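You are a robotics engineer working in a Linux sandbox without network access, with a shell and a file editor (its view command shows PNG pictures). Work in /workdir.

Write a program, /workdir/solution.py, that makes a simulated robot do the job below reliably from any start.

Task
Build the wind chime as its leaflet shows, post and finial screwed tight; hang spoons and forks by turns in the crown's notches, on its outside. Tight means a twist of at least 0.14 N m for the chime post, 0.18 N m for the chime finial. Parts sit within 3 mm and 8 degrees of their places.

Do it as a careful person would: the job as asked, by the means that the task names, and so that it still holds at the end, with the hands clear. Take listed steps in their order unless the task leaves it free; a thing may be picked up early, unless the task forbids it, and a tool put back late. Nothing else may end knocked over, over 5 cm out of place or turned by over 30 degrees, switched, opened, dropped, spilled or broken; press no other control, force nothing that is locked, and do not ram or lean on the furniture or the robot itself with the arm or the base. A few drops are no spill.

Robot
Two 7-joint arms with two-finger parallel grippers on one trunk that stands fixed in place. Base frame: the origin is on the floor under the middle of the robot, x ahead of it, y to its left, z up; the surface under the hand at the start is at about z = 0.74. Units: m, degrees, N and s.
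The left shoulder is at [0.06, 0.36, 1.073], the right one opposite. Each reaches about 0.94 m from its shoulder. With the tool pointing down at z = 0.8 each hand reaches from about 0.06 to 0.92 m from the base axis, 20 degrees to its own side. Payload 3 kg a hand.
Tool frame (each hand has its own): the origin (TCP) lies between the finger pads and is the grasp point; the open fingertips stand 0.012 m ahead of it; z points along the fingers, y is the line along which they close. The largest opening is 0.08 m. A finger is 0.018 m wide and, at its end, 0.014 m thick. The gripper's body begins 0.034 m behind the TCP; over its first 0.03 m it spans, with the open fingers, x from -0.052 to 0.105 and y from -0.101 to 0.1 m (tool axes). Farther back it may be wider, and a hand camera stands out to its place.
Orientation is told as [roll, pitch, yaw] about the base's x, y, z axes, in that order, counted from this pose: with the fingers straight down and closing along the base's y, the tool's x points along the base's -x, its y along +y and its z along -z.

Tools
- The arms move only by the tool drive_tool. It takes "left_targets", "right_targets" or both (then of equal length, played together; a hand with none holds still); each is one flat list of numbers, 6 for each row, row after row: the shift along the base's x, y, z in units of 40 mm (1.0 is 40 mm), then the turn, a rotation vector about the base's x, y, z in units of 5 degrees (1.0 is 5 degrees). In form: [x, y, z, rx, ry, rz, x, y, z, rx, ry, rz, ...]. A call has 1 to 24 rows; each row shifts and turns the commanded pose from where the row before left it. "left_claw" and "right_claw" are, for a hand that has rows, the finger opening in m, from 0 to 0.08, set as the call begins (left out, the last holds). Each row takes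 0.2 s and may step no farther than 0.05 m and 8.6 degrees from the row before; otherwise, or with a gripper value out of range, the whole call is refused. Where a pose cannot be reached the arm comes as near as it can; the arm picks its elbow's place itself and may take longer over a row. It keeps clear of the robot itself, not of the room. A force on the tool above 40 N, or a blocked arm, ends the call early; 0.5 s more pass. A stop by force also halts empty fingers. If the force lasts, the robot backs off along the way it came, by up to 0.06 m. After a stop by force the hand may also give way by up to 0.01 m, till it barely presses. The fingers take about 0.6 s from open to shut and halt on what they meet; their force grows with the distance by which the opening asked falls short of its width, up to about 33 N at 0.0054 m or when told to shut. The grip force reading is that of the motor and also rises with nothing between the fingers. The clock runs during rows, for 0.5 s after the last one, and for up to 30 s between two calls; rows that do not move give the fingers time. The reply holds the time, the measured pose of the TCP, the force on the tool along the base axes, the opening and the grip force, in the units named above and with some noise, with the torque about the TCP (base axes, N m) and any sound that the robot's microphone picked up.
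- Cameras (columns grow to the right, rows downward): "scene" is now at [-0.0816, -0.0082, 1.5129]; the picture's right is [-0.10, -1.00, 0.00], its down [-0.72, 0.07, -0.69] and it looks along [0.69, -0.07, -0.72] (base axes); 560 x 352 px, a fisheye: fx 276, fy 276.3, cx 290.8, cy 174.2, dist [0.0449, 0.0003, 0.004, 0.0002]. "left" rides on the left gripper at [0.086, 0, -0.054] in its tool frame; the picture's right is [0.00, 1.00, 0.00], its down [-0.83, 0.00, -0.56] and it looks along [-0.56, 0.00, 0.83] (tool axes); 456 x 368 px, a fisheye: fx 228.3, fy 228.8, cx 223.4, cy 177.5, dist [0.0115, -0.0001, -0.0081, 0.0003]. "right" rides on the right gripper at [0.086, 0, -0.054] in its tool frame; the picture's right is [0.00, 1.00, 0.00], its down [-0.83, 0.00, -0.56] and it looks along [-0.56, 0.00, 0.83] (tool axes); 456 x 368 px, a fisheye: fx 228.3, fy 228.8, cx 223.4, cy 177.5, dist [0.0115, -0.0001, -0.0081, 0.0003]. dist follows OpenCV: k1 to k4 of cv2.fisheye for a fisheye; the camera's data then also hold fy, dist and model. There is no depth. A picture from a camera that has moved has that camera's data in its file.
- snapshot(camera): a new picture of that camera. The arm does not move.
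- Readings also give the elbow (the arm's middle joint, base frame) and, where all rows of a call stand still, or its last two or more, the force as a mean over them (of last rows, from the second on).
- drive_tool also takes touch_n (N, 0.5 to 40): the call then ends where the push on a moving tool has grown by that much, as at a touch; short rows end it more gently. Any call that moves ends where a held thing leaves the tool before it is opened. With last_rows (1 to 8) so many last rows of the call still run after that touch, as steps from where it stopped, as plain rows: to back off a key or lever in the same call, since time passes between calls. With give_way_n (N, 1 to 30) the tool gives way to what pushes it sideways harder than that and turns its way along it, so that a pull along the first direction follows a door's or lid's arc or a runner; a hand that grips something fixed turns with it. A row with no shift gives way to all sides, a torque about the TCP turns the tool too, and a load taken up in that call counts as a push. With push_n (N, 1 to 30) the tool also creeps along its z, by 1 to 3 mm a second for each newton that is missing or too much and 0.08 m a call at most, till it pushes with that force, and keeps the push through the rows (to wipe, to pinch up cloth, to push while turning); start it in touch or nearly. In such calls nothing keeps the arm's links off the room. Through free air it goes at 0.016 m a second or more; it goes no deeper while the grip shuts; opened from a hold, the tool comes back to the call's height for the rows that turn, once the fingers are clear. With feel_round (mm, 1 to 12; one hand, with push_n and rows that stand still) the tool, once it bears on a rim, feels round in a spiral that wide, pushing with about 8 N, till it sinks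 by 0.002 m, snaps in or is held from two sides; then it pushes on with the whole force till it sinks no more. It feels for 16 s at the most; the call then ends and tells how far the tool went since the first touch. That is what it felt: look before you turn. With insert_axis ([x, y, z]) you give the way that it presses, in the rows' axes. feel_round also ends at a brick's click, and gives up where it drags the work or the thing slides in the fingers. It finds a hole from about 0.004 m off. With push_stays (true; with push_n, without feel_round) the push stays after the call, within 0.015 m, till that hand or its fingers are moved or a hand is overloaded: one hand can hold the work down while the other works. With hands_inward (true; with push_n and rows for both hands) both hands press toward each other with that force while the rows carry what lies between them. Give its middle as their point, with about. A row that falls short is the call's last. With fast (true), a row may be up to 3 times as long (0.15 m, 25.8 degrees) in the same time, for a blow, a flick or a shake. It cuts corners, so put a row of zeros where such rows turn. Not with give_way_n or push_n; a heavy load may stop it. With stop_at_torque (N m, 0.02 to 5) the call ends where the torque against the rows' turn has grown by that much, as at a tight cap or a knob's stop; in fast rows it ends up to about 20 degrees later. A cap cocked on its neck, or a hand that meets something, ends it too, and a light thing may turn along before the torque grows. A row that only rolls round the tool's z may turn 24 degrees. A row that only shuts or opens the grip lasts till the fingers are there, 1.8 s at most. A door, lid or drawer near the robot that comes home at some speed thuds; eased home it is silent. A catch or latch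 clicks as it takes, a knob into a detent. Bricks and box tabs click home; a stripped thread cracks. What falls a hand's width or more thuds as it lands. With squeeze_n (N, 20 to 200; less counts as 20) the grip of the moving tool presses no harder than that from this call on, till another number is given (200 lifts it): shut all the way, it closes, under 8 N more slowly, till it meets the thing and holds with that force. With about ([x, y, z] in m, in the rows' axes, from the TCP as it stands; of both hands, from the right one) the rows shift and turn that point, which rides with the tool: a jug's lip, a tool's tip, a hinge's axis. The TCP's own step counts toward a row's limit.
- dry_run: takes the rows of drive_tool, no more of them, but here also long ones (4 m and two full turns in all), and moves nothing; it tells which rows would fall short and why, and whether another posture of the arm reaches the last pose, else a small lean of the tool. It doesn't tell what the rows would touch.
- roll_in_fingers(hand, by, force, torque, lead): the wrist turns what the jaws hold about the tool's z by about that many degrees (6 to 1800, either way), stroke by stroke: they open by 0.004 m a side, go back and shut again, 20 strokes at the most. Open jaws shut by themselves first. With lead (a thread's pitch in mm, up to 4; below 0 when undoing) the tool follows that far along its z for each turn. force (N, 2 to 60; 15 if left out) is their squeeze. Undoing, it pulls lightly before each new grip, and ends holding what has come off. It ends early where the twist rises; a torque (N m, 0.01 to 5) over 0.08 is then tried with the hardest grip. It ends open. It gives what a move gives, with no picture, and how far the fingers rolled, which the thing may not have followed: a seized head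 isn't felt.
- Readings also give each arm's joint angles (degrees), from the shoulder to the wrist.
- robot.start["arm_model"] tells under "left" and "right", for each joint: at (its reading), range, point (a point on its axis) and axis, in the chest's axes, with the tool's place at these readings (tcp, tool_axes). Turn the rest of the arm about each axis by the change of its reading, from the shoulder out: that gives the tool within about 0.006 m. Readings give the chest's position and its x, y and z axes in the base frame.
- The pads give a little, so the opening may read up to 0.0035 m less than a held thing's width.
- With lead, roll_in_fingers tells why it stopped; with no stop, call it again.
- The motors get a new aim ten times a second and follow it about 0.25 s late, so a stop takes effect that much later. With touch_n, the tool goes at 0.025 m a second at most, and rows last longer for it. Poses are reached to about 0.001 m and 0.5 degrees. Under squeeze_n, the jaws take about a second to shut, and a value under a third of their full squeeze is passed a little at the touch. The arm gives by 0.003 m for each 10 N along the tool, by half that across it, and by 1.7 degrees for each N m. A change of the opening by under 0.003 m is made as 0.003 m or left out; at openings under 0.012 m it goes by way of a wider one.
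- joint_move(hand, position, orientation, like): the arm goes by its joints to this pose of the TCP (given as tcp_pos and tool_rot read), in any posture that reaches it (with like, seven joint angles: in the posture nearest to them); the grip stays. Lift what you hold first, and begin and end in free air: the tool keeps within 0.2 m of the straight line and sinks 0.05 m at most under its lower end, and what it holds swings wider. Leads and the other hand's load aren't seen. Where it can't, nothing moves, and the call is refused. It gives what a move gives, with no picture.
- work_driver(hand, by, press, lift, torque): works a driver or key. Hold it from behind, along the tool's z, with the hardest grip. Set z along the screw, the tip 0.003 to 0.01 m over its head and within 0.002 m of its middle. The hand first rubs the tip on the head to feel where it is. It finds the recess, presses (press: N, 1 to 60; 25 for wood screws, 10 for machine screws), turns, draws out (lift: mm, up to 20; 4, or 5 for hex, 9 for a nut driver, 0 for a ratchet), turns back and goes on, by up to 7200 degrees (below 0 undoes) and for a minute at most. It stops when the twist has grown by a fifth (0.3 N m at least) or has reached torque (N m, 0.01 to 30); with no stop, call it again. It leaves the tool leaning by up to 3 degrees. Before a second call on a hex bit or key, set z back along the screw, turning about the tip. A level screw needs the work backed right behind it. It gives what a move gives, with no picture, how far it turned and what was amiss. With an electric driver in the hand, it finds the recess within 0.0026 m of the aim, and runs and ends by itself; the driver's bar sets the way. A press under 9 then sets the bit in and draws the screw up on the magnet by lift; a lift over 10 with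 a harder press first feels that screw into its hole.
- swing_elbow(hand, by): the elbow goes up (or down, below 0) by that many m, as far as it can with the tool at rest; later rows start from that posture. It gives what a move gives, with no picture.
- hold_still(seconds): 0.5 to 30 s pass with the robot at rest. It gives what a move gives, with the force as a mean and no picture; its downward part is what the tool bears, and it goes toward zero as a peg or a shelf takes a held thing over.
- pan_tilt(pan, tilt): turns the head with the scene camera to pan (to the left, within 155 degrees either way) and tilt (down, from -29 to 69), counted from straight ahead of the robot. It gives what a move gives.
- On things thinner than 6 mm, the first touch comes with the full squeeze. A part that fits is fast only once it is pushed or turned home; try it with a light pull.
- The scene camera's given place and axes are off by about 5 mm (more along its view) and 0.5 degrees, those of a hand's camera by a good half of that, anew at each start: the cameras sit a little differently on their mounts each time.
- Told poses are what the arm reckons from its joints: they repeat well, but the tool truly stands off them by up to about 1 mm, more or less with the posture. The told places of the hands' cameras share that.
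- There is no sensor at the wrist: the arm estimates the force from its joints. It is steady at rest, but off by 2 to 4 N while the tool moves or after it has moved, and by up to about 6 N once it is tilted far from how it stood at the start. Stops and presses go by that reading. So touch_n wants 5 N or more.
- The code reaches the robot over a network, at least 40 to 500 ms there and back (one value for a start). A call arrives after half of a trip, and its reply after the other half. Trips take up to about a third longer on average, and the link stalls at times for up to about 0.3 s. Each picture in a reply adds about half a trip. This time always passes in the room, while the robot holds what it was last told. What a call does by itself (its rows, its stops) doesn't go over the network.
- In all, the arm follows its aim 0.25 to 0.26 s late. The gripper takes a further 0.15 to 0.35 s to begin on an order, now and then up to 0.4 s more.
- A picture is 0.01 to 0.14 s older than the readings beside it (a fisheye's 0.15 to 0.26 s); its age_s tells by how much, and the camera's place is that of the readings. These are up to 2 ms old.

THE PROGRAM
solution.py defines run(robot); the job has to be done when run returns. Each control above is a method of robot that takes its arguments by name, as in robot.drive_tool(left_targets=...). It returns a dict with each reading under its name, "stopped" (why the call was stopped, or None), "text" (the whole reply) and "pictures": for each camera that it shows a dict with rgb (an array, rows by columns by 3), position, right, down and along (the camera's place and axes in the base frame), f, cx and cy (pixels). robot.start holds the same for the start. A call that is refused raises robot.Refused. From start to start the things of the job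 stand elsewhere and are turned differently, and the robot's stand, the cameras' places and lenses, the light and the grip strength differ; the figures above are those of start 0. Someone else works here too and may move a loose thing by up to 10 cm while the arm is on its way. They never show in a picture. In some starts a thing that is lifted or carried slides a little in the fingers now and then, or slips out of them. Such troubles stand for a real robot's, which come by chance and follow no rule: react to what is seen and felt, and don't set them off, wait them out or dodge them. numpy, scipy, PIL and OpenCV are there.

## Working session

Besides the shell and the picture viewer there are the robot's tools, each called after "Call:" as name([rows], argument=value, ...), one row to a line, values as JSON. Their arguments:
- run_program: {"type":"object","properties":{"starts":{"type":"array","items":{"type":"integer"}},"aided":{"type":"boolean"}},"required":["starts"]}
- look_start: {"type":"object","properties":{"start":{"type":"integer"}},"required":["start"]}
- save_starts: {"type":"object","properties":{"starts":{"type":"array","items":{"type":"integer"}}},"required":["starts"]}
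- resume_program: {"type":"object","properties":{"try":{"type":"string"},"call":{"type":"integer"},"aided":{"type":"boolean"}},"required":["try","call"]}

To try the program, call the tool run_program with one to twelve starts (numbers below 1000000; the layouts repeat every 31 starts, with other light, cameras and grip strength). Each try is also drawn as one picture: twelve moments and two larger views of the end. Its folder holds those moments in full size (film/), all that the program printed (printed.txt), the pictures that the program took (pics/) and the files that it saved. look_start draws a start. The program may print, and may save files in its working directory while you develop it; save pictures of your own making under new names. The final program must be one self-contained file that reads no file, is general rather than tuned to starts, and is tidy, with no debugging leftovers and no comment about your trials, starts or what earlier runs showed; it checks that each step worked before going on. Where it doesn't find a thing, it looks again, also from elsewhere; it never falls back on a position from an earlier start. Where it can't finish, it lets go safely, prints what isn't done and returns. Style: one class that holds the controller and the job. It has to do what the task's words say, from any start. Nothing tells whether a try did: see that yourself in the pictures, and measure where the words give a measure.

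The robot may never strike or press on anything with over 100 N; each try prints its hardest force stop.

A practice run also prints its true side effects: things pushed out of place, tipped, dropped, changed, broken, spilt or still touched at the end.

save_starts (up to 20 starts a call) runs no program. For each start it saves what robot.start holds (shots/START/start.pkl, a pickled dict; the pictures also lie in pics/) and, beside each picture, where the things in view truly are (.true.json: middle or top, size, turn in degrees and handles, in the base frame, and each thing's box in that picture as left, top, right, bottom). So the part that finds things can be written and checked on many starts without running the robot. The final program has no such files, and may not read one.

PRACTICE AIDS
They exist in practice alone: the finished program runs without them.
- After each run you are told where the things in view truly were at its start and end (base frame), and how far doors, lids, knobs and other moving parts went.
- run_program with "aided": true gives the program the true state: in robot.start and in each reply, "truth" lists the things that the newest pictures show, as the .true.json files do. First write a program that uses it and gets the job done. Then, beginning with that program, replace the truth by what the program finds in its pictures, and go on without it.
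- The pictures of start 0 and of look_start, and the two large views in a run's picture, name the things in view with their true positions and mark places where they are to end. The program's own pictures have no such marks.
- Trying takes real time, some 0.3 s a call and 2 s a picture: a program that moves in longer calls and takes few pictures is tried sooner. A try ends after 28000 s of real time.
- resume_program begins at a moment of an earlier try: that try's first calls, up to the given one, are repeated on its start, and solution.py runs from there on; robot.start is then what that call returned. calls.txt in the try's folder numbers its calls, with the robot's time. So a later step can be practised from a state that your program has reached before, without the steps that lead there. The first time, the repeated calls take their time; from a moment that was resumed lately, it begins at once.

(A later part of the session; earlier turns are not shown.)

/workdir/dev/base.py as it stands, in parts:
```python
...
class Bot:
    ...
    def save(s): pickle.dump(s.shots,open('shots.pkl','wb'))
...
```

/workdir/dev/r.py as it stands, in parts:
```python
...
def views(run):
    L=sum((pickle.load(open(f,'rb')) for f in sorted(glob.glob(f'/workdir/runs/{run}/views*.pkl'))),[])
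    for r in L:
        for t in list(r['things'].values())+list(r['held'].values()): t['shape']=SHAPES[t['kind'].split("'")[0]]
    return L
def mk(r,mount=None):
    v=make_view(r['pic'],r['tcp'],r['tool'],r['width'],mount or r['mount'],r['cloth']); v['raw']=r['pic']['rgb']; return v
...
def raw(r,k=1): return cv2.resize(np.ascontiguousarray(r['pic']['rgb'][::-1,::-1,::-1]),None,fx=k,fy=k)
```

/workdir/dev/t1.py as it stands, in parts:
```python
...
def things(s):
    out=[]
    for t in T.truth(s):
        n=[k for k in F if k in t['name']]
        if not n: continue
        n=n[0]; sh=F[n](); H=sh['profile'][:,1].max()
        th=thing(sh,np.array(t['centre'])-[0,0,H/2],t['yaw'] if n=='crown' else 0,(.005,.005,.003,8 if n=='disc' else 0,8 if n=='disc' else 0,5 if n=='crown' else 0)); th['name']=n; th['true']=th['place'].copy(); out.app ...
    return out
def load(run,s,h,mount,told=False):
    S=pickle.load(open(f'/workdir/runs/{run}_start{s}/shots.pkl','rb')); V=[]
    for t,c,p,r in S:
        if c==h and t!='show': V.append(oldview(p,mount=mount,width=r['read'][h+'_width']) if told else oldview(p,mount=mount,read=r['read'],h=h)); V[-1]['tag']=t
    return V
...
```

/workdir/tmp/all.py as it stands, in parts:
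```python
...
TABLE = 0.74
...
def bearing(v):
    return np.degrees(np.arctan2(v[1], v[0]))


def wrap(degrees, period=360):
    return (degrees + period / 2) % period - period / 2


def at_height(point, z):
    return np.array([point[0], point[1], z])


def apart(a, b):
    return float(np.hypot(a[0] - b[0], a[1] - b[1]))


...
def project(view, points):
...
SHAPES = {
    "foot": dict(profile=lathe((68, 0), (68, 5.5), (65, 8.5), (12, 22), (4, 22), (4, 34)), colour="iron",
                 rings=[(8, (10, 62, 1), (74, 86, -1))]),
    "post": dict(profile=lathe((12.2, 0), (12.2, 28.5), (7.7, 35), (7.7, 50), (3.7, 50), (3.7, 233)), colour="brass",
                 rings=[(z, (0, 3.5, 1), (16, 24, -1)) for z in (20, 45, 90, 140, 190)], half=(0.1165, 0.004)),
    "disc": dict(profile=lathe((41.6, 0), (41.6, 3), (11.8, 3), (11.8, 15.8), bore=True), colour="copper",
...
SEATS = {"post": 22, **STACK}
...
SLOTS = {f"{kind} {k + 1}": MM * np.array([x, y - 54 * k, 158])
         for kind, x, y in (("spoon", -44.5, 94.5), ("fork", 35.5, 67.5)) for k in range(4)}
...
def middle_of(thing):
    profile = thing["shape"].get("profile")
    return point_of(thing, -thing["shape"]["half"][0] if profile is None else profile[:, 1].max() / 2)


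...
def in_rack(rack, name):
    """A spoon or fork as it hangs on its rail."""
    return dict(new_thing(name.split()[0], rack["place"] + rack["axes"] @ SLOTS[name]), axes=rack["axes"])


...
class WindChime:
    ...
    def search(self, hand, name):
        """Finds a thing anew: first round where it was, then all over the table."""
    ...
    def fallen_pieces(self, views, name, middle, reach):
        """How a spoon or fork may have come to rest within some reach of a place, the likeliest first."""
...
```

```bash
cd /workdir; cat src/a_head.py src/c_shapes.py; cat dev/r.py dev/v.py; ls runs/045_start97 | head -20; ls runs/045_start97 | wc -l
```

```text
"""Builds the wind chime of the leaflet and hangs its spoons and forks."""
import collections
import contextlib
import itertools

import cv2
import numpy as np
from scipy import linalg, ndimage, spatial
from scipy.spatial.transform import Rotation

MM = 0.001
TABLE = 0.74
GRID = 0.004
UP = np.array([0.0, 0.0, 1.0])
FINGERS_DOWN = np.diag([-1.0, 1.0, -1.0])


# ---------------------------------------------------------------- geometry

def unit(v):
    return v / (np.linalg.norm(v, axis=-1, keepdims=True) + 1e-12)


def turn(axis, degrees):
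    return cv2.Rodrigues(np.asarray(axis, float) * np.radians(degrees))[0]


def rotation_vector(matrix):
    return Rotation.from_matrix(matrix).as_rotvec(degrees=True)


def heading(degrees):
    return np.array([np.cos(np.radians(degrees)), np.sin(np.radians(degrees)), 0.0])


def bearing(v):
    return np.degrees(np.arctan2(v[1], v[0]))


def wrap(degrees, period=360):
    return (degrees + period / 2) % period - period / 2


def at_height(point, z):
    return np.array([point[0], point[1], z])


def apart(a, b):
    return float(np.hypot(a[0] - b[0], a[1] - b[1]))


def stance(yaw=0.0, lean=0.0):
    """Tool axes with the camera looking toward `yaw` and the fingers leaning that way."""
    return turn(UP, yaw) @ turn([0, 1, 0], -lean) @ FINGERS_DOWN


# ---------------------------------------------------------------- the parts, in mm

def lathe(*profile, bore=False):
    """A turned body from its radii and heights, bottom to top."""
    top = profile[-1][1]
    end = [(4, top), (4, top - 1)] if bore else [(0, top)]
    return np.array([(0, profile[0][1]), *profile, *end], float) * MM


def slab(corners, origin, first, second, thickness):
    """The edges of a flat polygon of some thickness: two ends and two face normals each."""
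    first, second = np.array(first, float), np.array(second, float)
    face = np.cross(first, second)
    points = origin + np.array(corners, float) @ [first, second]
    sides = unit(np.cross(np.roll(points, -1, 0) - points, face))
    half, wires = face * thickness / 2, []
    for i, (a, b) in enumerate(zip(points, np.roll(points, -1, 0))):
        wires += [((a + s * half) * MM, (b + s * half) * MM, s * face, sides[i]) for s in (-1, 1)]
        if thickness > 5:
            wires.append(((a - half) * MM, (a + half) * MM, sides[i - 1], sides[i]))
    return np.array(wires)


def block(middle, size):
    x, y = size[0] / 2, size[1] / 2
    return slab([(-x, -y), (x, -y), (x, y), (-x, y)], np.array(middle), (1, 0, 0), (0, 1, 0), size[2])


def mirrored(half):
    return list(half) + [(-y, z) for y, z in reversed(half)]


def crown_rim():
    """Eight notched sides; the x axis goes through a notch."""
    side = mirrored([(29, 0.5), (29, 13.7), (8.5, 13.7), (6, 8.2)])
    wires = np.vstack([slab(side, 70 * heading(a), heading(a + 90), UP, 2.5) for a in range(0, 360, 45)])
    return wires[np.abs(wires[:, 0, 2] - wires[:, 1, 2]) < 0.01]


def cutlery(lower):
    """A hanging spoon or fork from the top of its handle down; its hook points along x."""
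    handle = [(2.4, -84), (2.8, -58), (4.2, -40), (6.5, -22), (7.4, -14), (7, -4), (4.5, 0)]
    wires = slab(mirrored(lower + handle), np.zeros(3), (0, 1, 0), UP, 2.3)
    wires[:, :2, 0] += np.interp(wires[:, :2, 2], [-0.084, -0.058], [0.008, 0])
    return wires


def rack():
    parts = [block((0, 0, 5), (150, 258, 10))]
    for x in (-40, 40):
        parts.append(slab(mirrored([(119, 120), (119, 132.5)]), np.array([x, 0, 0]), (0, 1, 0), UP, 2.5))
        parts += [block((x, y, 73), (16, 10, 126)) for y in (-124, 124)]
    return np.vstack(parts)


BALL = [(8, 0), (10.2, 2.5), (11.3, 5), (12, 10), (11.3, 15), (10.2, 17.3), (8, 19.6)]
SHAPES = {
    "foot": dict(profile=lathe((68, 0), (68, 5.5), (65, 8.5), (12, 22), (4, 22), (4, 34)), colour="iron",
                 rings=[(8, (10, 62, 1), (74, 86, -1))]),
    "post": dict(profile=lathe((12.2, 0), (12.2, 28.5), (7.7, 35), (7.7, 50), (3.7, 50), (3.7, 233)), colour="brass",
                 rings=[(z, (0, 3.5, 1), (16, 24, -1)) for z in (20, 45, 90, 140, 190)], half=(0.1165, 0.004)),
    "disc": dict(profile=lathe((41.6, 0), (41.6, 3), (11.8, 3), (11.8, 15.8), bore=True), colour="copper",
                 rings=[(5, (0, 38, 1), (47, 58, -1))]),
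    "tube": dict(profile=lathe((7.8, 0), (7.8, 70), bore=True), colour="copper",
                 rings=[(z, (0, 5, 1), (16, 24, -1)) for z in (12, 35, 60)], half=(0.035, 0.008)),
    "bead": dict(profile=lathe(*BALL, bore=True), colour="teal", rings=[(10, (0, 9, 1), (18, 26, -0.7))]),
    "crown": dict(profile=lathe((11.8, 0), (11.8, 18), bore=True), wires=crown_rim(), colour="copper",
                  rings=[(9, (67, 77, 1), (0, 10, 0.4), (84, 95, -1), (30, 58, -0.4))]),
    "dome": dict(profile=lathe((29.5, 0), (29.5, 1.2), (26.5, 7.5), (19.6, 12.8), (9.8, 15.5), (9.8, 26), bore=True),
                 colour="silver", rings=[(12, (0, 24, 1), (36, 46, -1))]),
    "finial": dict(profile=lathe((8.6, 0), (8.6, 3), (13, 4.6), (13, 14.6), (5, 17.5), (7.3, 24.5), (1.2, 33)),
                   colour="brass", rings=[(10, (0, 11, 1), (24, 32, -1))]),
    "peg": dict(profile=lathe((3.5, 0), (3.5, 16))),
    "board": dict(wires=block((0, 0, 4), (300, 250, 8)), colour="wood", half=(0.15, 0.125)),
    "rack": dict(wires=rack(), colour="wood", half=(0.075, 0.129)),
    "spoon": dict(wires=cutlery([(4, -136), (10, -129), (13.5, -114), (10.5, -99), (3, -92)]), colour="silver",
                  half=(0.068, 0.005)),
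    "fork": dict(wires=cutlery([(9.5, -136), (10.5, -116), (9.5, -100), (3, -91)]), colour="brass", half=(0.068, 0.005)),
}

# Height of the grasp point over a thing's base, and the thing's width there.
GRIPS = {"foot": (37.5, 8), "post": (210, 7.8), "disc": (20.5, 24), "tube": (63, 16), "bead": (13.5, 23.5),
         "crown": (20, 23), "dome": (29, 20), "finial": (11, 26), "spoon": (-6, 14), "fork": (-6, 14)}
# Other grasp points and widths: the bowl or the tines, and further places along a spoon or fork.
ENDS = {"spoon": (MM * np.array([8, 0, -114]), 0.027), "fork": (MM * np.array([8, 0, -116]), 0.021)}
PINCHES = [(MM * np.array([x, 0, z]), width * MM)
           for x, z, width in ((0, -16, 14), (0, -45, 8), (4, -70, 5), (8, -128, 21))]
# Tilts at which a part may come to rest after a fall.
TILTS = {"disc": [22], "dome": [25], "crown": [9], "bead": [60, 90], "finial": [38, 90, 118]}
# What goes on the post, with the height of its base over the foot's.
STACK = {"disc": 72, "tube": 88, "bead 1": 158, "crown": 178, "bead 2": 196, "dome": 216, "finial": 242}
SEATS = {"post": 22, **STACK}
STUD_TOP, POST_TOP = 0.034, 0.255
# How far the post's ledge lies under its tip, and the finial's knurl over its base.
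LEDGE, KNURL = 0.0115, 0.01
# Places round a guess, a step apart, the nearest first.
LATTICE = sorted((a * heading(0) + b * heading(60) for a in range(-3, 4) for b in range(-3, 4) if abs(a + b) < 4),
                 key=lambda place: (round(place @ place), -place[0]))
# The tops of the handles in the rack's axes.
SLOTS = {f"{kind} {k + 1}": MM * np.array([x, y - 54 * k, 158])
         for kind, x, y in (("spoon", -44.5, 94.5), ("fork", 35.5, 67.5)) for k in range(4)}
from v import *
def views(run):
    L=sum((pickle.load(open(f,'rb')) for f in sorted(glob.glob(f'/workdir/runs/{run}/views*.pkl'))),[])
    for r in L:
        for t in list(r['things'].values())+list(r['held'].values()): t['shape']=SHAPES[t['kind'].split("'")[0]]
    return L
def mk(r,mount=None):
    v=make_view(r['pic'],r['tcp'],r['tool'],r['width'],mount or r['mount'],r['cloth']); v['raw']=r['pic']['rgb']; return v
def tru(r,n): return [t for t in r['truth'] or [] if n in t['name']]
def raw(r,k=1): return cv2.resize(np.ascontiguousarray(r['pic']['rgb'][::-1,::-1,::-1]),None,fx=k,fy=k)
import sys,pickle,glob
sys.path.insert(0,'/workdir/dev')
import tools as T
_src=''.join(open(f).read() for f in sorted(glob.glob('/workdir/src/*.py'))); open('/workdir/tmp/all.py','w').write(_src); exec(compile(_src,'/workdir/tmp/all.py','exec'))
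np.set_printoptions(precision=4,suppress=True,linewidth=200)
CAMERA_PLACE = np.array([0.0864, 0.0, -0.0545])
CAMERA_AXES = np.array([[0, 1, 0], [-0.8272, 0, -0.5619], [-0.5619, 0, 0.8272]])
def nominal(): return [CAMERA_PLACE.copy(),CAMERA_AXES.copy()]
def oldview(p,width=0.08,mount=None,read=None,h=None):
    if read: tcp=np.array(read[h+'_tcp_pos']); R=T.rpy(*read[h+'_tool_rot']); width=read[h+'_width']
    else:
        R=Rotation.from_matrix(np.array([p['right'],p['down'],p['along']]).T@CAMERA_AXES).as_matrix(); tcp=p['position']-R@CAMERA_PLACE
    v=make_view(p,tcp,R,width,mount or nominal()); v['raw']=p['rgb']; return v
def overlay(v,things,size=420,pad=8,dots=True,box=None):
    O=[outline(v,t) for t in things]; P=np.vstack([o[1] for o in O])
    if len(P)==0: P=project(v,things[0]['place'])[None]
    c=(P.min(0)+P.max(0))/2; half=(P.max(0)-P.min(0)).max()/2+pad
    if box: c,half=project(v,np.array(box[0],float)),box[1]
    k=size/2/half; M=np.array([[-k,0,size/2+k*c[0]],[0,-k,size/2+k*c[1]]])
    raw=v['raw'] if 'raw' in v else v['rgb'].astype(np.uint8)
    im=cv2.warpAffine(np.ascontiguousarray(raw[...,::-1]),M,(size,size),flags=cv2.INTER_CUBIC)
    if dots:
        for p in P: cv2.circle(im,tuple(np.round((M@[p[0],p[1],1])*8).astype(int)),8,(255,255,0),-1,cv2.LINE_AA,3)
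    return im
def save(ims,n=4,name='a'): cv2.imwrite(f'/workdir/tmp/{name}.png',T.tile(ims,n))
def plane(v,o,ex,ey,w,h,res,grid=0.005):
    u=(np.arange(int(w/res))-int(w/res)/2+.5)*res; y=(np.arange(int(h/res))-int(h/res)/2+.5)*res
    P=np.asarray(o,float)+u[None,:,None]*np.asarray(ex,float)+y[:,None,None]*np.asarray(ey,float)
    uv=project(v,P).astype(np.float32)
    im=cv2.remap(np.ascontiguousarray(v['raw'][...,::-1]),uv[...,0],uv[...,1],cv2.INTER_CUBIC)
    H,W=im.shape[:2]
    for i in range(-40,41):
        for j in range(-40,41):
            x=int(round(W/2-.5+i*grid/res)); y=int(round(H/2-.5+j*grid/res))
            if 0<=x<W and 0<=y<H: cv2.circle(im,(x,y),2 if i==j==0 else 1,(255,255,0) if (i and j) else (255,0,255),-1)
    return im
calls.txt
film
film.png
log.txt
pics
printed.txt
solution.py
state_0.pkl
state_1014.pkl
state_1047.pkl
state_1133.pkl
state_1136.pkl
state_1166.pkl
state_151.pkl
state_201.pkl
state_209.pkl
state_225.pkl
state_235.pkl
state_273.pkl
state_309.pkl
46
```

```bash
cd /workdir; cat src/b_see.py
```

```text
# ---------------------------------------------------------------- pictures

def make_view(picture, tcp, tool, width, mount, cloth=None):
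    view = {key: picture[key] for key in ("f", "fy", "cx", "cy", "dist")}
    view["rgb"] = cv2.GaussianBlur(picture["rgb"].astype(np.float32), (0, 0), 0.6)
    view.update(tcp=tcp, tool=tool, width=width, colours={})
    view["cloth"] = cloth_colour(view).astype(np.float32) if cloth is None else cloth
    return mount_view(view, mount)


def mount_view(view, mount):
    view["eye"] = view["tcp"] + view["tool"] @ mount[0]
    view["axes"] = mount[1] @ view["tool"].T
    return view


def project(view, points):
    x, y, z = np.moveaxis((points - view["eye"]) @ view["axes"].T, -1, 0)
    r = np.hypot(x, y) + 1e-12
    t = np.arctan2(r, z)
    k, s = view["dist"], np.minimum(t, 1.3) ** 2
    scale = t * (1 + s * (k[0] + s * (k[1] + s * (k[2] + s * k[3])))) / r
    return np.stack([view["cx"] + view["f"] * x * scale, view["cy"] + view["fy"] * y * scale], -1)


def sample(image, pixels):
    """Interpolates a picture at an array of pixels with two leading axes."""
    pixels = pixels.astype(np.float32)
    return cv2.remap(image, pixels[..., 0], pixels[..., 1], cv2.INTER_LINEAR,
                     borderMode=cv2.BORDER_REPLICATE)


def in_sight(view, points):
    """Tells which points are in the picture and not behind the camera's own hand."""
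    u, v = np.moveaxis(project(view, points), -1, 0)
    rows, columns = view["rgb"].shape[:2]
    seen = (u > 4) & (u < columns - 5) & (v > 4) & (v < rows - 5)
    seen &= np.hypot(u - view["cx"], v - view["cy"]) < view["f"]
    eye = (view["eye"] - view["tcp"]) @ view["tool"]
    ray = (points - view["eye"]) @ view["tool"]
    for x in (0.0105, 0.0, -0.0105):
        share = (x - eye[0]) / np.minimum(ray[..., 0], -1e-6)
        y = np.abs(eye[1] + share * ray[..., 1]) - view["width"] / 2
        z = eye[2] + share * ray[..., 2]
        rise = np.clip(-0.007 - z, 0, 1)
        finger = (z < 0.0135) & (y > -0.001 + 0.6 * rise) & (y < 0.016 + np.clip(0.005 - z, 0, 0.018))
        seen &= ~((share < 1) & (finger | (z < -0.027)))
    return seen


# ---------------------------------------------------------------- outlines

def lathe_outline(profile, eye, step):
    """Points and tangents of the creases and contours that `eye` sees of a turned body."""
    r, z = profile.T
    along = unit(np.diff(profile, axis=0))
    normal = np.stack([along[:, 1], -along[:, 0]], 1)
    reach, side = np.hypot(eye[0], eye[1]) + 1e-9, np.arctan2(eye[1], eye[0])
    offset = normal[:, 1] * (eye[2] - z[:-1]) - normal[:, 0] * r[:-1]
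    points, tangents = [], []
    for i in range(1, len(r) - 1):
        angle = np.linspace(-np.pi, np.pi, max(10, int(2 * np.pi * r[i] / step)), endpoint=False)
        front = normal[i - 1:i + 1, :1] * reach * np.cos(angle) + offset[i - 1:i + 1, None] > 0
        sharp = along[i - 1] @ along[i] < 0.75
        angle = side + angle[front.any(0) if sharp else front[0] != front[1]]
        cos, sin = np.cos(angle), np.sin(angle)
        points.append(np.stack([r[i] * cos, r[i] * sin, np.full_like(cos, z[i])], 1))
        tangents.append(np.stack([-sin, cos, 0 * cos], 1))
    for i in np.flatnonzero(np.abs(offset) < normal[:, 0] * reach * np.sign(normal[:, 0])):
        count = int(np.linalg.norm(profile[i + 1] - profile[i]) / step + 0.5)
        rz = profile[i] + np.outer((np.arange(count) + 0.5) / max(count, 1), profile[i + 1] - profile[i])
        for sign in (-1, 1) if along[i, 1] > 0 else ():
            angle = side + sign * np.arccos(-offset[i] / (normal[i, 0] * reach))
            spread = np.array([[np.cos(angle), np.sin(angle), 0], [0, 0, 1]])
            points.append(rz @ spread)
            tangents.append(np.tile(along[i] @ spread, (count, 1)))
    points, tangents = np.vstack(points), np.vstack(tangents)
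    clear = ~behind_lathe(profile, points, eye)
    return points[clear], tangents[clear]


def behind_lathe(profile, points, eye):
    top = np.argmax(profile[:, 1])
    r, z = profile[1:top + 1].T
    z = np.maximum.accumulate(z) + np.arange(top) * 1e-7
    steps = np.geomspace(0.001, 0.15, 28)[:, None, None]
    path = points + steps * unit(eye - points)
    radius = np.interp(path[..., 2], z, r, left=0, right=0)
    return (np.hypot(path[..., 0], path[..., 1]) < radius - 0.0004).any(0)


def hidden_by(thing, points, eye):
    """Tells which points lie behind a turned body, or in line with its rim."""
    shape = thing["shape"]
    points, eye = ((place - thing["place"]) @ thing["axes"] for place in (points, eye))
    rim = along_wires(shape.get("wires", np.zeros((0, 4, 3))), 0.008)[0] * (1, 1, 0) + 0.007 * UP - eye
    in_line = unit(points - eye) @ unit(rim).T > np.cos(0.008 / np.linalg.norm(rim, axis=1))
    return behind_lathe(shape["profile"], points, eye) | in_line.any(1)


def along_wires(wires, step):
    """Evenly spaced points and their tangents on straight edges."""
    span = wires[:, 1] - wires[:, 0]
    count = np.maximum(np.linalg.norm(span, axis=1) // step, 1).astype(int)
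    index = np.repeat(np.arange(len(wires)), count)
    share = (np.arange(len(index)) - (np.cumsum(count) - count)[index] + 0.5) / count[index]
    return wires[index, 0] + share[:, None] * span[index], unit(span)[index]


def outline(view, thing):
    """The edges of a thing that a view should show: points, pixels and unit normals."""
    shape, place, axes = thing["shape"], thing["place"], thing["axes"]
    eye = (view["eye"] - place) @ axes
    step = max(2.5 * np.linalg.norm(eye) / view["f"], 0.0008)
    wires = shape.get("wires", np.zeros((0, 4, 3)))
    front = (wires[:, 2:] * (eye - wires[:, :1])).sum(-1) > 0
    points, tangents = along_wires(wires[front[:, 0] != front[:, 1]], step)
    if "profile" in shape:
        clear = ~behind_lathe(shape["profile"], points, eye)
        more = lathe_outline(shape["profile"], eye, step)
        points, tangents = np.vstack([points[clear], more[0]]), np.vstack([tangents[clear], more[1]])
    points, tangents = place + points @ axes.T, tangents @ axes.T
    seen = in_sight(view, points)
    for other in thing.get("behind", []) + view.get("behind", []):
        seen &= ~hidden_by(other, points, view["eye"])
    points, tangents = points[seen], tangents[seen]
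    pixels = project(view, points)
    return points, pixels, unit(project(view, points + 1e-4 * tangents) - pixels) @ [[0, 1], [-1, 0]]


def edge_strength(view, pixels, normals, offsets):
    """Colour contrast across each edge point, at the given offsets along its normal."""
    across = pixels[:, None] + offsets[:, None] * normals[:, None]
    half, aside = 0.6 * normals[:, None], normals[:, None] @ [[0, 0.8], [-0.8, 0]]
    a, b = (sample(view["rgb"], across + s * half + aside) + sample(view["rgb"], across + s * half - aside)
            for s in (-1, 1))
    return np.linalg.norm(a - b, axis=-1) / np.sqrt(np.linalg.norm(a + b, axis=-1) + 60)


def edge_pull(view, thing, reach):
    """For each edge point: its place, pixels per metre across it, offset to the edge, weight."""
    points, pixels, normals = outline(view, thing)
    if len(points) < 3:
        return np.zeros((0, 3)), np.zeros((0, 3)), np.zeros(0), np.zeros(0)
    offsets = np.arange(-np.ceil(reach * 2) - 2, np.ceil(reach * 2) + 3) / 2
    strength = edge_strength(view, pixels, normals, offsets)
    left, middle, right = strength[:, :-2], strength[:, 1:-1], strength[:, 2:]
    peak = (middle >= left) & (middle > right)
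    where = offsets[1:-1] + 0.25 * (right - left) / np.maximum(2 * middle - left - right, 1e-6)
    merit = peak * middle / (middle + 0.8) * np.clip(1 - (where / (reach + 0.5)) ** 2, 0, 1) ** 2
    best = np.arange(len(points)), merit.argmax(1)
    gain = np.stack([((project(view, points + 1e-4 * e) - pixels) * normals).sum(1) for e in np.eye(3)], 1)
    return points, gain * 1e4, np.where(merit[best] > 0, where[best], 0), merit[best]


def slack_of(shift, rise, tilt=0.0, spin=0.0):
    """How far a thing may be off, in mm and degrees, as columns of shifts and turns along the base axes."""
    return np.diag([shift * MM, shift * MM, rise * MM, *np.radians([tilt, tilt, spin])])


def fit(views, things, reaches, mount=None):
    """Moves the things within their slack, and the camera's mount if given, till their outlines lie on the edges."""
    slack = linalg.block_diag(*[thing["slack"] for thing in things], slack_of(4, 4, 0.5, 0.5) * bool(mount))
    moved = np.zeros(len(slack))
    for reach in reaches:
        matrix, target = np.eye(len(slack)), -moved
        for k, thing in enumerate(things):
            merits = []
            for view in views:
                points, gain, offset, merit = edge_pull(view, thing, reach)
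                rows = np.zeros((len(points), len(slack)))
                rows[:, 6 * k:6 * k + 6] = np.c_[gain, np.cross(points - thing["place"], gain)]
                rows[:, -6:] = -np.c_[gain @ view["tool"], np.cross(points - view["eye"], gain) @ view["tool"]]
                rows = rows @ slack
                weight = merit * 150 / (len(points) + 50)
                matrix += rows.T @ (rows * weight[:, None])
                target = target + rows.T @ (weight * offset)
                merits.append(merit)
            merits = np.concatenate(merits)
            thing["support"] = float(merits.sum() / max(len(merits), 15))
        change = np.linalg.solve(matrix, target)
        moved += change
        change = (slack @ change).reshape(-1, 2, 3)
        for thing, (shift, spin) in zip(things, change):
            thing["place"] = thing["place"] + shift
            thing["axes"] = cv2.Rodrigues(spin)[0] @ thing["axes"]
        if mount:
            mount[:] = mount[0] + change[-1, 0], mount[1] @ cv2.Rodrigues(change[-1, 1])[0].T
            for view in views:
                mount_view(view, mount)


# ---------------------------------------------------------------- searching

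def colour_map(view, colour):
    """How much each pixel looks like one of the job's materials, from 0 to 1."""
    if colour not in view["colours"]:
        red, green, blue = np.moveaxis(np.log(view["rgb"] + 4) - view["cloth"], -1, 0)
        u, v = red - green, blue - green
        margins = {
            "cloth": [0.11 - np.abs(u), 0.13 - np.abs(v), green + 0.9],
            "wood": [u - 0.14, 0.46 - u, -0.11 - v, v + 0.45, green],
            "teal": [-0.2 - u],
            "copper": [u + 0.33 * v - 0.33],
            "brass": [-0.2 - v - 0.8 * u, -0.25 - v],
            "silver": [u + v - 0.08, 0.36 - u, u + 0.1, green + 0.3],
            "iron": [u + v - 0.08, 0.36 - u, u, 0.05 - green],
        }[colour]
        view["colours"][colour] = np.clip(0.5 + np.min(margins, axis=0) / 0.08, 0, 1).astype(np.float32)
    return view["colours"][colour]


def cloth_colour(view):
    """The logarithm of the green table top's colour, to judge the other colours by."""
    logs = np.log(view["rgb"] + 4).reshape(-1, 3)
    u, v = logs[:, 0] - logs[:, 1], logs[:, 2] - logs[:, 1]
    green = (np.abs(u + 0.02) < 0.18) & (np.abs(v + 0.2) < 0.2) & (u + v < -0.11) & (logs[:, 1] > 3.6)
    return np.median(logs[green], axis=0) if green.sum() > 500 else np.log([95, 95, 78])


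def ground_grid(low, high, step):
    x, y = (np.arange(a, b + step / 2, step) for a, b in zip(low, high))
    return np.stack(np.meshgrid(x, y, [0.0], indexing="ij"), -1)[:, :, 0]


def colour_plan(views, colour, points):
    """Sums over the views how much a grid of points has the colour, and how often it is seen."""
    seen = [in_sight(view, points).astype(np.float32) for view in views]
    shown = [sample(colour_map(view, colour), project(view, points)) for view in views]
    return np.sum(np.multiply(seen, shown), axis=0), np.sum(seen, axis=0)


def peaks(score, size, count):
    found = np.argwhere((score == ndimage.maximum_filter(score, size)) & (score > 0.12))
    return sorted(map(tuple, found), key=lambda index: -score[index])[:count]


def round_candidates(views, shape, low, high, count):
    """Places between two corners where the colours lie as a round part's would."""
    step, border = 0.003, 0.1
    grid = ground_grid(np.subtract(low, border), np.add(high, border), step)
    radius = np.hypot(*np.mgrid[-32:33, -32:33]) * step / MM
    score = 0
    for z, *rings in shape["rings"]:
        total, seen = colour_plan(views, shape["colour"], grid + (TABLE + 0.004 + z * MM) * UP)
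        for inner, outer, weight in rings:
            kernel = ((radius >= inner) & (radius <= outer)).astype(np.float32)
            kernel /= kernel.sum()
            score = score + weight * cv2.filter2D(total, -1, kernel) / (cv2.filter2D(seen, -1, kernel) + 0.3)
    score = score * ((grid[..., :2] >= low) & (grid[..., :2] <= high)).all(-1) / len(shape["rings"])
    return [(grid[index], score[index]) for index in peaks(score, 9, count)]


def oblong_candidates(views, shape, low, high, count):
    """Places and headings at which an oblong of the shape's size and colour lies."""
    step, border = 0.004, 0.22
    grid = ground_grid(np.subtract(low, border), np.add(high, border), step) + (TABLE + 0.009) * UP
    total, seen = colour_plan(views, shape["colour"], grid)
    if shape["colour"] == "wood":
        total = (total - colour_plan(views, "cloth", grid)[0]) / 2
    offsets = np.moveaxis(np.mgrid[-55:56, -55:56], 0, -1) * step
    yaws, scores = np.arange(-90, 90, 3.0), []
    for yaw in yaws:
        beyond = (np.abs(offsets @ turn(UP, yaw)[:2, :2]) - shape["half"]).max(-1)
        inner, outer = (np.abs(beyond + middle) < 0.01 for middle in (0.01, -0.01))
        scores.append(cv2.filter2D(total / (seen + 0.3), -1, inner / inner.sum() - outer / outer.sum()))
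    score = np.max(scores, axis=0) * ((grid[..., :2] >= low) & (grid[..., :2] <= high)).all(-1)
    best = np.argmax(scores, axis=0)
    return [(at_height(grid[index], TABLE), yaws[best[index]], score[index]) for index in peaks(score, 13, count)]


# ---------------------------------------------------------------- silhouettes

CELL, CELLS = 0.0007, 96


def colour_window(view, colour, middle):
    """A square facing the camera round a point: the eye, the axes, where it has the colour, where it is seen."""
    along = unit(middle - view["eye"])
    across = unit(np.cross(view["axes"][1], along))
    axes = np.array([across, np.cross(along, across), along])
    cells = middle + (np.stack(np.meshgrid(*[np.arange(CELLS)] * 2), -1) - CELLS / 2) * CELL @ axes[:2]
    mask = sample(colour_map(view, colour), project(view, cells)) > 0.5
    mask = ndimage.binary_opening(ndimage.binary_fill_holes(ndimage.binary_closing(mask, iterations=3)), iterations=2)
    return view["eye"], axes * [[1], [1], [CELL / np.linalg.norm(middle - view["eye"])]], mask, in_sight(view, cells)


def rings_of(thing):
    angle = np.linspace(0, 2 * np.pi, 16, endpoint=False)
    r, z = thing["shape"]["profile"][1:, :, None].transpose(1, 0, 2)
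    r = r - CELL / 2
    return thing["place"] + np.stack([r * np.cos(angle), r * np.sin(angle), z + 0 * angle], -1) @ thing["axes"].T


def overlap(windows, thing):
    """The share of a turned body's silhouettes and the windows' coloured patches that they have in common."""
    rings, common, total = rings_of(thing), 0, 200
    for eye, axes, mask, seen in windows:
        local = (rings - eye) @ axes.T
        cells = ((local[..., :2] / local[..., 2:] + CELLS / 2) * 16).astype(np.int32)
        shadow = np.zeros((CELLS, CELLS), np.uint8)
        for pair in zip(cells, cells[1:]):
            cv2.fillConvexPoly(shadow, cv2.convexHull(np.vstack(pair)), 1, shift=4)
        common += np.count_nonzero(shadow & mask & seen)
        total += np.count_nonzero((shadow | mask) & seen)
    return common / total


def rested(thing, pose, floor):
    """The finial on a floor, from the place of its knurl's middle and its axis's bearing and tilt."""
    axes = turn(UP, pose[2]) @ turn([0, 1, 0], pose[3])
    thing = dict(thing, place=at_height(pose, 0) - KNURL * axes[:, 2], axes=axes, pose=np.array(pose))
    return dict(thing, place=thing["place"] + (floor - rings_of(thing)[:4, :, 2].min()) * UP)


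def finial_pose(views, thing, floor, anew):
    """Fits the finial, whose glints mislead an outline, by its silhouette; `anew` tries all ways it may rest."""
    middle = thing["place"] + KNURL * thing["axes"][:, 2]
    windows = [colour_window(view, "brass", middle) for view in views]
    ways = [(0, 0), *itertools.product(range(0, 360, 30), TILTS["finial"])] if anew else [thing["pose"][2:]]
    things = [rested(thing, (*middle[:2], *way), floor) for way in ways]
    for step, count in ((3, 6), (1.5, 3), (0.7, 2), (0.3, 1)):
        for thing in things:
            best, before = overlap(windows, thing), -1
            steps = step * np.diag([MM, MM, 4, 0])[:3 if thing["pose"][3] else 2]
            while best > before + 0.002:
                before = best
                for change in np.vstack([steps, -steps]):
                    trial = rested(thing, thing["pose"] + change, floor)
                    merit = overlap(windows, trial)
                    if merit > best:
                        best = merit
                        thing.update(trial)
            thing["support"] = best ** 2
        things.sort(key=lambda other: -other["support"])
        things = [other for k, other in enumerate(things) if k < count or not other["pose"][3]]
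    return things[0]
```

```bash
cd /workdir; cat > dev/t120.py <<'E'
# all searches for fallen cutlery in aided runs, with the truth seen in their views
from r import *
import re
for run in sys.argv[1:]:
    L=views(run); seen=set(); last=None
    for k,r in enumerate(L):
        m=re.search(r'find_fallen (\w+ \d)',r['stage'])
        if not m: last=None; continue
        if last==m.group(1): continue
        last=m.group(1); name=last
        # truth in this and following views
        t=None
        for q in L[k:k+25]:
            if 'find_fallen' not in q['stage']: break
            c=[x for x in q['truth'] or [] if x['name'].endswith(name) or name in x['name']]
            if c: t=c[0]; break
        print(run[-3:],k,name,'dropped',middle_of(r['things'][name])[:2].round(3) if name in r['things'] else None, t and {a:np.round(b,3).tolist() for a,b in t.items() if a not in('name','box') and not isinstance(b,(str,dict))})
E
cd dev; python t120.py 045_start97 | cut -c1-260 | head -20
```

```text
t97 110 spoon 1 dropped [ 0.71  -0.131] None
t97 135 spoon 4 dropped [ 0.748 -0.339] None
t97 166 fork 2 dropped [ 0.827 -0.182] None
t97 195 fork 3 dropped [ 0.673 -0.147] None
```

```bash
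cd /workdir/dev; python - <<'E'
from r import *
L=views('045_start97')
for k in (166,167,168,195,199):
    r=L[k]; print(k,r['stage'][-40:],[ (t['name']) for t in r['truth'] or []])
t=[t for t in L[167]['truth'] if 'fork' in t['name']]; print(t[:2])
E
```

```text
166 rk 2/find_fallen fork 2/look_round right ['chime foot', 'clapper disc', 'copper tube', 'chime bead', 'copper crown', 'chime bead', 'chime dome', 'chime spoon', 'chime fork', 'chime spoon', 'chime fork', 'chime spoon', 'chime fork', 'chime spoon', 'chime fork', 'chime post']
167 rk 2/find_fallen fork 2/look_round right ['chime foot', 'clapper disc', 'copper tube', 'chime bead', 'copper crown', 'chime bead', 'chime dome', 'chime spoon', 'chime fork', 'chime spoon', 'chime fork', 'chime spoon', 'chime fork', 'chime spoon', 'chime fork', 'chime post']
168 rk 2/find_fallen fork 2/look_round right ['chime foot', 'clapper disc', 'copper tube', 'chime bead', 'copper crown', 'chime bead', 'chime dome', 'chime spoon', 'chime fork', 'chime spoon', 'chime fork', 'chime spoon', 'chime fork', 'chime spoon', 'chime fork', 'chime post']
195 rk 3/find_fallen fork 3/look_round right ['chime foot', 'clapper disc', 'copper tube', 'chime bead', 'copper crown', 'chime bead', 'chime dome', 'chime spoon', 'chime fork', 'chime spoon', 'chime fork', 'chime spoon', 'chime fork', 'chime spoon', 'chime fork', 'chime post']
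199 rk 3/find_fallen fork 3/look_round right ['chime foot', 'clapper disc', 'copper tube', 'chime bead', 'copper crown', 'chime bead', 'chime dome', 'chime spoon', 'chime fork', 'chime spoon', 'chime fork', 'chime spoon', 'chime fork', 'chime spoon', 'chime fork', 'chime post']
[{'name': 'chime fork', 'centre': [0.662, 0.023, 0.884], 'size': [0.021, 0.013, 0.138], 'yaw': 169.0, 'tilt': 0, 'foot_top_z': [0.815, 0.953]}, {'name': 'chime fork', 'centre': [0.809, -0.183, 0.812], 'size': [0.021, 0.013, 0.138], 'yaw': -90.0, 'tilt': 19, 'foot_top_z': [0.745, 0.88]}]
```

```bash
cd /workdir/dev; cat > t120.py <<'E'
# all searches for fallen cutlery in aided runs, with the truth seen in their views
from r import *
import re,os
out=[]
for run in sorted(os.listdir('/workdir/runs')):
    if run[:3] not in ('044','045','042','041','040'): continue
    try: L=views(run)
    except Exception as e: continue
    last=None; known=[]
    for k,r in enumerate(L):
        m=re.search(r'find_fallen (\w+ \d)',r['stage'])
        if not m: last=None; continue
        if last==m.group(1): continue
        last=name=m.group(1); n=0
        while k+n<len(L) and 'find_fallen '+name in L[k+n]['stage']: n+=1
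        c=[x for q in L[k:k+n] for x in q['truth'] or [] if name.split()[0] in x['name'] and 0.7<x['centre'][2]<0.83]
        if name not in r['things']: continue
        mid=middle_of(r['things'][name])
        c=[x for x in c if all(np.linalg.norm(np.subtract(x['centre'],y))>0.003 or nn==name for nn,y in known)]
        t=min(c,key=lambda x:apart(x['centre'],mid)) if c else None
        if t and any(nn==name and np.linalg.norm(np.subtract(t['centre'],y))<0.003 for nn,y in known): continue
        if t: known.append((name,t['centre']))
        rack=r['things']['rack']
        loc=t and ((np.array(t['centre'])-rack['place'])@rack['axes']*1000).round()
        print(len(out),run,k,n,name,mid[:2].round(2),t and (t['centre'],round(wrap(t['yaw']-bearing(rack['axes'][:,0]))),t['tilt']),loc)
        out.append(dict(run=run,k=k,n=n,name=name,truth=t,views=L[k:k+n]))
pickle.dump(out,open('/workdir/tmp/falls.pkl','wb'))
E
python t120.py | cut -c1-200
```

```text
0 040_start56 2 24 spoon 4 [ 0.63 -0.28] None None
1 040_start56 28 24 spoon 4 [ 0.63 -0.28] None None
2 040_start56 54 21 spoon 4 [ 0.63 -0.28] None None
3 040_start56 77 24 spoon 4 [ 0.63 -0.28] None None
4 040_start56 103 21 spoon 4 [ 0.63 -0.28] None None
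5 040_start56 126 24 spoon 4 [ 0.63 -0.28] None None
6 040_start56 152 24 spoon 4 [ 0.63 -0.28] None None
7 040_start56 177 24 spoon 4 [ 0.63 -0.28] None None
8 040_start56 203 24 spoon 4 [ 0.63 -0.28] None None
9 040_start56 229 24 spoon 4 [ 0.63 -0.28] None None
10 040_start56 255 24 spoon 4 [ 0.63 -0.28] None None
11 040_start56 281 21 spoon 4 [ 0.63 -0.28] None None
12 040_start56 304 21 spoon 4 [ 0.63 -0.28] None None
13 040_start56 327 24 spoon 4 [ 0.63 -0.28] None None
14 041_start56 5 6 spoon 4 [ 0.64 -0.2 ] ([0.549, -0.202, 0.745], -86, 84) [-154.  154.    5.]
15 042_start67 111 24 spoon 1 [0.51 0.03] None None
16 042_start67 140 24 spoon 2 [ 0.66 -0.08] ([0.673, -0.096, 0.777], 41, 56) [-90. 171.  37.]
17 042_start67 169 6 spoon 3 [ 0.69 -0.19] ([0.618, -0.185, 0.746], -90, 90) [-136.   77.    6.]
18 042_start67 187 6 fork 1 [ 0.69 -0.06] ([0.751, -0.037, 0.746], -70, 89) [-18. 237.   6.]
19 042_start67 198 6 fork 2 [ 0.64 -0.09] ([0.697, -0.173, 0.753], -36, 87) [-59.  97.  13.]
20 042_start67 209 6 fork 3 [ 0.77 -0.12] ([0.704, -0.085, 0.745], -123, 83) [-60. 185.   5.]
21 042_start67 220 6 fork 4 [ 0.75 -0.34] ([0.734, -0.335, 0.811], -90, 22) [ -7. -61.  71.]
22 042_start68 126 24 spoon 1 [ 0.62 -0.26] None None
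23 042_start68 156 24 spoon 2 [ 0.55 -0.17] None None
24 042_start68 185 6 spoon 3 [ 0.66 -0.34] ([0.599, -0.374, 0.746], -91, 90) [-137.   68.    6.]
25 042_start68 214 6 spoon 4 [ 0.69 -0.4 ] ([0.625, -0.432, 0.746], -90, 90) [-138.    4.    6.]
26 042_start68 243 6 fork 2 [ 0.72 -0.29] ([0.705, -0.297, 0.811], -91, 22) [-8. 91. 71.]
27 042_start68 254 6 fork 3 [ 0.7  -0.24] ([0.615, -0.253, 0.746], 67, 89) [-70. 170.   6.]
28 042_start68 276 6 fork 4 [ 0.7  -0.23] ([0.611, -0.227, 0.746], 129, 89) [-62. 195.   6.]
29 042_start69 120 6 spoon 3 [ 0.64 -0.22] ([0.569, -0.232, 0.746], -89, 90) [-138.  112.    5.]
30 042_start69 156 6 fork 2 [ 0.65 -0.12] ([0.688, -0.197, 0.752], 21, 78) [-16. 133.  11.]
31 042_start69 167 6 fork 3 [ 0.74 -0.37] ([0.716, -0.368, 0.811], -91, 22) [ -8. -40.  70.]
32 042_start70 102 6 spoon 1 [ 0.73 -0.15] ([0.667, -0.088, 0.745], 93, 88) [-147.  202.    5.]
33 042_start70 122 6 spoon 2 [ 0.63 -0.11] ([0.65, -0.184, 0.745], 0, 84) [-131.  106.    5.]
34 042_start70 140 6 spoon 4 [ 0.69 -0.26] ([0.62, -0.226, 0.745], -80, 84) [-145.   57.    5.]
35 042_start70 151 6 fork 1 [ 0.7  -0.09] ([0.742, -0.132, 0.745], 51, 85) [-62. 186.   5.]
36 042_start70 162 6 fork 2 [ 0.75 -0.13] ([0.69, -0.189, 0.746], 164, 89) [-91. 115.   6.]
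37 042_start70 180 6 fork 3 [ 0.77 -0.28] ([0.748, -0.277, 0.811], -88, 23) [-7. 51. 71.]
38 042_start71 126 6 spoon 3 [ 0.64 -0.29] ([0.578, -0.257, 0.746], -92, 90) [-135.   36.    6.]
39 042_start71 139 24 spoon 3 [ 0.54 -0.03] None None
40 042_start71 168 6 spoon 4 [ 0.6  -0.38] ([0.529, -0.365, 0.739], 99, 105) [-140.  -82.   -1.]
41 042_start71 225 18 spoon 4 [ 0.53 -0.36] ([0.535, -0.369, 0.739], 138, 103) [-133.  -84.   -1.]
42 042_start71 269 21 fork 1 [ 0.53 -0.04] None None
43 042_start71 295 24 fork 2 [ 0.75 -0.24] ([0.731, -0.233, 0.812], -90, 19) [ -3. 116.  72.]
44 042_start71 324 18 fork 3 [ 0.69 -0.39] ([0.668, -0.378, 0.811], -90, 22) [ -6. -42.  71.]
45 042_start71 437 6 fork 4 [ 0.7  -0.12] ([0.754, -0.172, 0.746], -94, 89) [ -5. 181.   6.]
46 042_start72 102 6 spoon 1 [ 0.75 -0.27] ([0.69, -0.233, 0.745], -91, 84) [-142.  167.    4.]
47 042_start72 113 6 spoon 2 [ 0.64 -0.23] ([0.642, -0.312, 0.745], 26, 84) [-148.   75.    4.]
48 042_start72 131 6 spoon 4 [ 0.7  -0.37] ([0.645, -0.312, 0.745], 28, 84) [-146.   76.    4.]
49 042_start72 142 6 fork 1 [ 0.73 -0.21] ([0.769, -0.282, 0.746], 69, 85) [-49. 159.   5.]
50 042_start72 153 6 fork 2 [ 0.77 -0.26] ([0.708, -0.317, 0.752], 142, 96) [-87. 100.  11.]
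51 042_start72 164 6 fork 3 [ 0.78 -0.4 ] ([0.757, -0.396, 0.811], -91, 22) [-8. 53. 70.]
52 044_start91 128 6 fork 1 [0.68 0.06] ([0.628, 0.068, 0.753], 153, 83) [-312.  392.   12.]
53 044_start91 152 18 fork 2 [0.67 0.06] ([0.62, -0.326, 0.745], 28, 83) [-170.   25.    4.]
54 044_start93 143 6 fork 2 [ 0.59 -0.28] ([0.712, -0.207, 0.747], 8, 82) [-23. 183.   7.]
55 044_start93 184 6 fork 3 [ 0.58 -0.28] ([0.736, -0.276, 0.81], -86, 24) [ -5. 112.  70.]
56 044_start93 225 6 fork 4 [ 0.59 -0.28] ([0.789, -0.075, 0.745], 88, 83) [ 64. 308.   5.]
57 045_start100 102 21 spoon 1 [ 0.49 -0.01] None None
58 045_start100 135 6 spoon 3 [ 0.65 -0.31] ([0.579, -0.32, 0.746], -92, 90) [-137.   23.    6.]
59 045_start100 146 6 spoon 3 [ 0.58 -0.32] ([0.556, -0.311, 0.745], -91, 84) [-158.   35.    5.]
60 045_start100 170 6 spoon 4 [ 0.64 -0.27] ([0.572, -0.281, 0.746], -90, 90) [-139.   63.    6.]
61 045_start100 203 18 fork 1 [ 0.72 -0.21] ([0.7, -0.213, 0.812], -91, 19) [ -3. 115.  72.]
62 045_start100 226 6 fork 2 [ 0.73 -0.3 ] ([0.708, -0.303, 0.811], -90, 22) [-6. 25. 71.]
63 045_start101 105 6 spoon 1 [ 0.71 -0.21] ([0.646, -0.182, 0.746], -89, 90) [-136.  107.    6.]
64 045_start101 114 6 spoon 1 [ 0.64 -0.18] ([0.638, -0.18, 0.746], -89, 90) [-144.  106.    6.]
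65 045_start101 152 6 spoon 3 [ 0.72 -0.04] ([0.791, -0.064, 0.745], 85, 84) [-38. 266.   5.]
66 045_start101 160 6 spoon 3 [ 0.79 -0.06] ([0.796, -0.135, 0.745], 15, 84) [-10. 201.   5.]
67 045_start101 168 6 spoon 3 [ 0.8  -0.14] ([0.865, -0.195, 0.745], 124, 84) [ 75. 168.   5.]
68 045_start101 179 6 spoon 4 [ 0.73 -0.15] ([0.666, -0.113, 0.745], -91, 84) [-140.  178.    5.]
69 045_start95 137 6 fork 1 [ 0.76 -0.13] ([0.679, -0.133, 0.745], -91, 83) [-68. 149.   5.]
70 045_start95 145 24 fork 1 [ 0.61 -0.07] None None
71 045_start95 174 24 fork 2 [ 0.57 -0.09] None None
72 045_start95 203 6 fork 3 [ 0.77 -0.32] ([0.744, -0.341, 0.812], -90, 21) [ -9. -61.  72.]
73 045_start95 214 21 fork 3 [ 0.64 -0.15] ([0.642, -0.094, 0.745], 89, 83) [-104.  189.    5.]
74 045_start97 110 6 spoon 1 [ 0.71 -0.13] ([0.751, -0.2, 0.752], 22, 79) [-63. 109.  12.]
75 045_start97 135 6 spoon 4 [ 0.75 -0.34] ([0.678, -0.341, 0.746], -90, 90) [-137.  -32.    6.]
76 045_start97 166 24 fork 2 [ 0.83 -0.18] ([0.809, -0.183, 0.812], -90, 19) [ -5. 125.  72.]
77 045_start97 195 27 fork 3 [ 0.67 -0.15] ([0.69, -0.224, 0.745], 12, 83) [-124.   85.    5.]
78 045_start98 116 6 spoon 3 [ 0.68 -0.24] ([0.614, -0.23, 0.746], -91, 90) [-135.   33.    6.]
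79 045_start98 140 12 spoon 4 [0.67 0.1 ] ([0.716, 0.129, 0.753], 160, 79) [-67. 400.  13.]
80 045_start98 201 15 fork 4 [0.71 0.06] ([0.791, 0.069, 0.745], 98, 83) [ 12. 347.   5.]
81 045_start99 109 6 spoon 2 [ 0.59 -0.17] ([0.542, -0.232, 0.745], 127, 88) [-127.  220.    5.]
82 045_start99 148 6 spoon 4 [ 0.7  -0.43] ([0.642, -0.463, 0.746], -91, 90) [-137.  -31.    6.]
83 045_start99 172 6 fork 1 [ 0.74 -0.31] ([0.72, -0.317, 0.809], -90, 26) [-3. 67. 69.]
84 045_start99 210 24 fork 4 [ 0.71 -0.26] ([0.693, -0.264, 0.812], -91, 19) [ -5. 126.  72.]
```

```bash
cd /workdir/dev; cat > t121.py <<'E'
from r import *
import time
D=pickle.load(open('/workdir/tmp/falls.pkl','rb'))
def ctl(r):
    c=WindChime.__new__(WindChime); c.things={n:dict(t,shape=SHAPES[t['kind'].split("'")[0]]) for n,t in r['things'].items()}
    c.shoulder={'left':np.array([.06,.36,1.073]),'right':np.array([.06,-.36,1.073])}
    c.racked={n for n in SLOTS if n in c.things and np.linalg.norm(c.things[n]['place']-in_rack(c.things['rack'],n)['place'])<.003}
    c.built=[n for n in c.things if n in SEATS or (n in SLOTS and c.things[n]['place'][2]>.94)]
    c.wall=-.6
    return c
if __name__=='__main__':
  for i in map(int,sys.argv[1:]):
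    e=D[i]; t=e['truth']
    if not t: continue
    c=ctl(e['views'][0]); name=e['name']; mid=at_height(middle_of(c.things[name]),TABLE); t0=time.time()
    P=c.fallen_pieces([mk(r) for r in e['views'][:3]],name,mid,0.2)
    print(i,name,t['centre'],t['tilt'],[(int(np.linalg.norm(middle_of(p)-t['centre'])*1000),round(float(p['merit']),2)) for p in P[:4]],'%.0fs'%(time.time()-t0),flush=True)
E
(python t121.py 43 44 53 61 73 > ../tmp/o1 &  python t121.py 76 77 79 80 84 40 > ../tmp/o2; wait); cat ../tmp/o1 ../tmp/o2; grep -a -A60 "find_fallen fork 3" ../runs/045_start97/log.txt | grep -a "guess\|fallen\|view\|Trouble" | head -30
```

```text
43 fork 2 [0.731, -0.233, 0.812] 19 [(69, 0.5), (218, 0.46), (28, 0.46), (214, 0.46)] 10s
44 fork 3 [0.668, -0.378, 0.811] 22 [(5, 1.05), (159, 0.47), (164, 0.47), (152, 0.47)] 12s
53 fork 2 [0.62, -0.326, 0.745] 83 [(188, 0.51), (202, 0.49), (197, 0.41)] 2s
61 fork 1 [0.7, -0.213, 0.812] 19 [(244, 0.71)] 10s
73 fork 3 [0.642, -0.094, 0.745] 83 [(314, 0.77), (338, 0.73), (261, 0.58), (221, 0.57)] 5s
76 fork 2 [0.809, -0.183, 0.812] 19 [(229, 0.52), (53, 0.51), (222, 0.5), (49, 0.46)] 8s
77 fork 3 [0.69, -0.224, 0.745] 83 [(6, 1.36)] 7s
79 spoon 4 [0.716, 0.129, 0.753] 79 [(3, 1.13)] 5s
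80 fork 4 [0.791, 0.069, 0.745] 83 [(32, 0.74)] 4s
84 fork 4 [0.693, -0.264, 0.812] 19 [(198, 0.69), (247, 0.61), (247, 0.58)] 10s
40 spoon 4 [0.529, -0.365, 0.739] 105 [(4, 1.25)] 11s
   #1025 find_fallen fork 3
      view 195
      view 196
      view 197
    #1035 fallen_pieces fork 3 [0.6731, -0.147, 0.74] 0.2
  guess [ 0.6899 -0.2237  0.7388] 1.36 (np.float64(-257.7718639026622), np.float64(82.77993762968768))
      view 198
      view 199
      view 200
    #1047 fallen_pieces fork 3 [0.6899, -0.2237, 0.7388] 0.04
  fallen [ 0.6901 -0.223   0.7407] 1.26 (np.float64(-257.6772938865794), np.float64(83.01485996015593))
     #1070 find_fallen fork 3
      view 201
      view 202
      view 203
      #1077 fallen_pieces fork 3 [0.623, -0.2844, 0.74] 0.2
  guess [ 0.8033 -0.195   0.8079] 0.63 (np.float64(-0.16080252011822438), np.float64(21.475545120407084))
      view 204
      view 205
      view 206
      #1085 fallen_pieces fork 3 [0.8033, -0.195, 0.8079] 0.04
  fallen [ 0.8027 -0.1634  0.7417] 0.48 (np.float64(-20.10179018265579), np.float64(89.97374142349436))
  guess [ 0.7497 -0.4174  0.8178] 0.52 (np.float64(0.6645533612417438), np.float64(-20.390748867582072))
      view 207
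      view 208
      view 209
      #1092 fallen_pieces fork 3 [0.7497, -0.4174, 0.8178] 0.04
  fallen [ 0.807  -0.4125  0.8112] 0.34 (np.float64(-4.6828847961548234), np.float64(26.79814149488447))
      view 210
```

```bash
cd /workdir/dev; python - <<'E'
from r import *
D=pickle.load(open('/workdir/tmp/falls.pkl','rb'))
ims=[]
for i,ks in ((73,(0,1,2)),(77,(6,7,8)),(80,(0,1,2))):
    for k in ks:
        r=D[i]['views'][k]; im=raw(r); v=mk(r)
        c=[x for x in r['truth'] if 'fork' in x['name'] and x['centre'][2]<.76]
        for x in c:
            p=project(v,np.array(x['centre'])); cv2.circle(im,(int(455-p[0]),int(367-p[1])),25,(0,0,255),1)
        ims.append(im)
save(ims,3)
E
```

```text
(no output)
```

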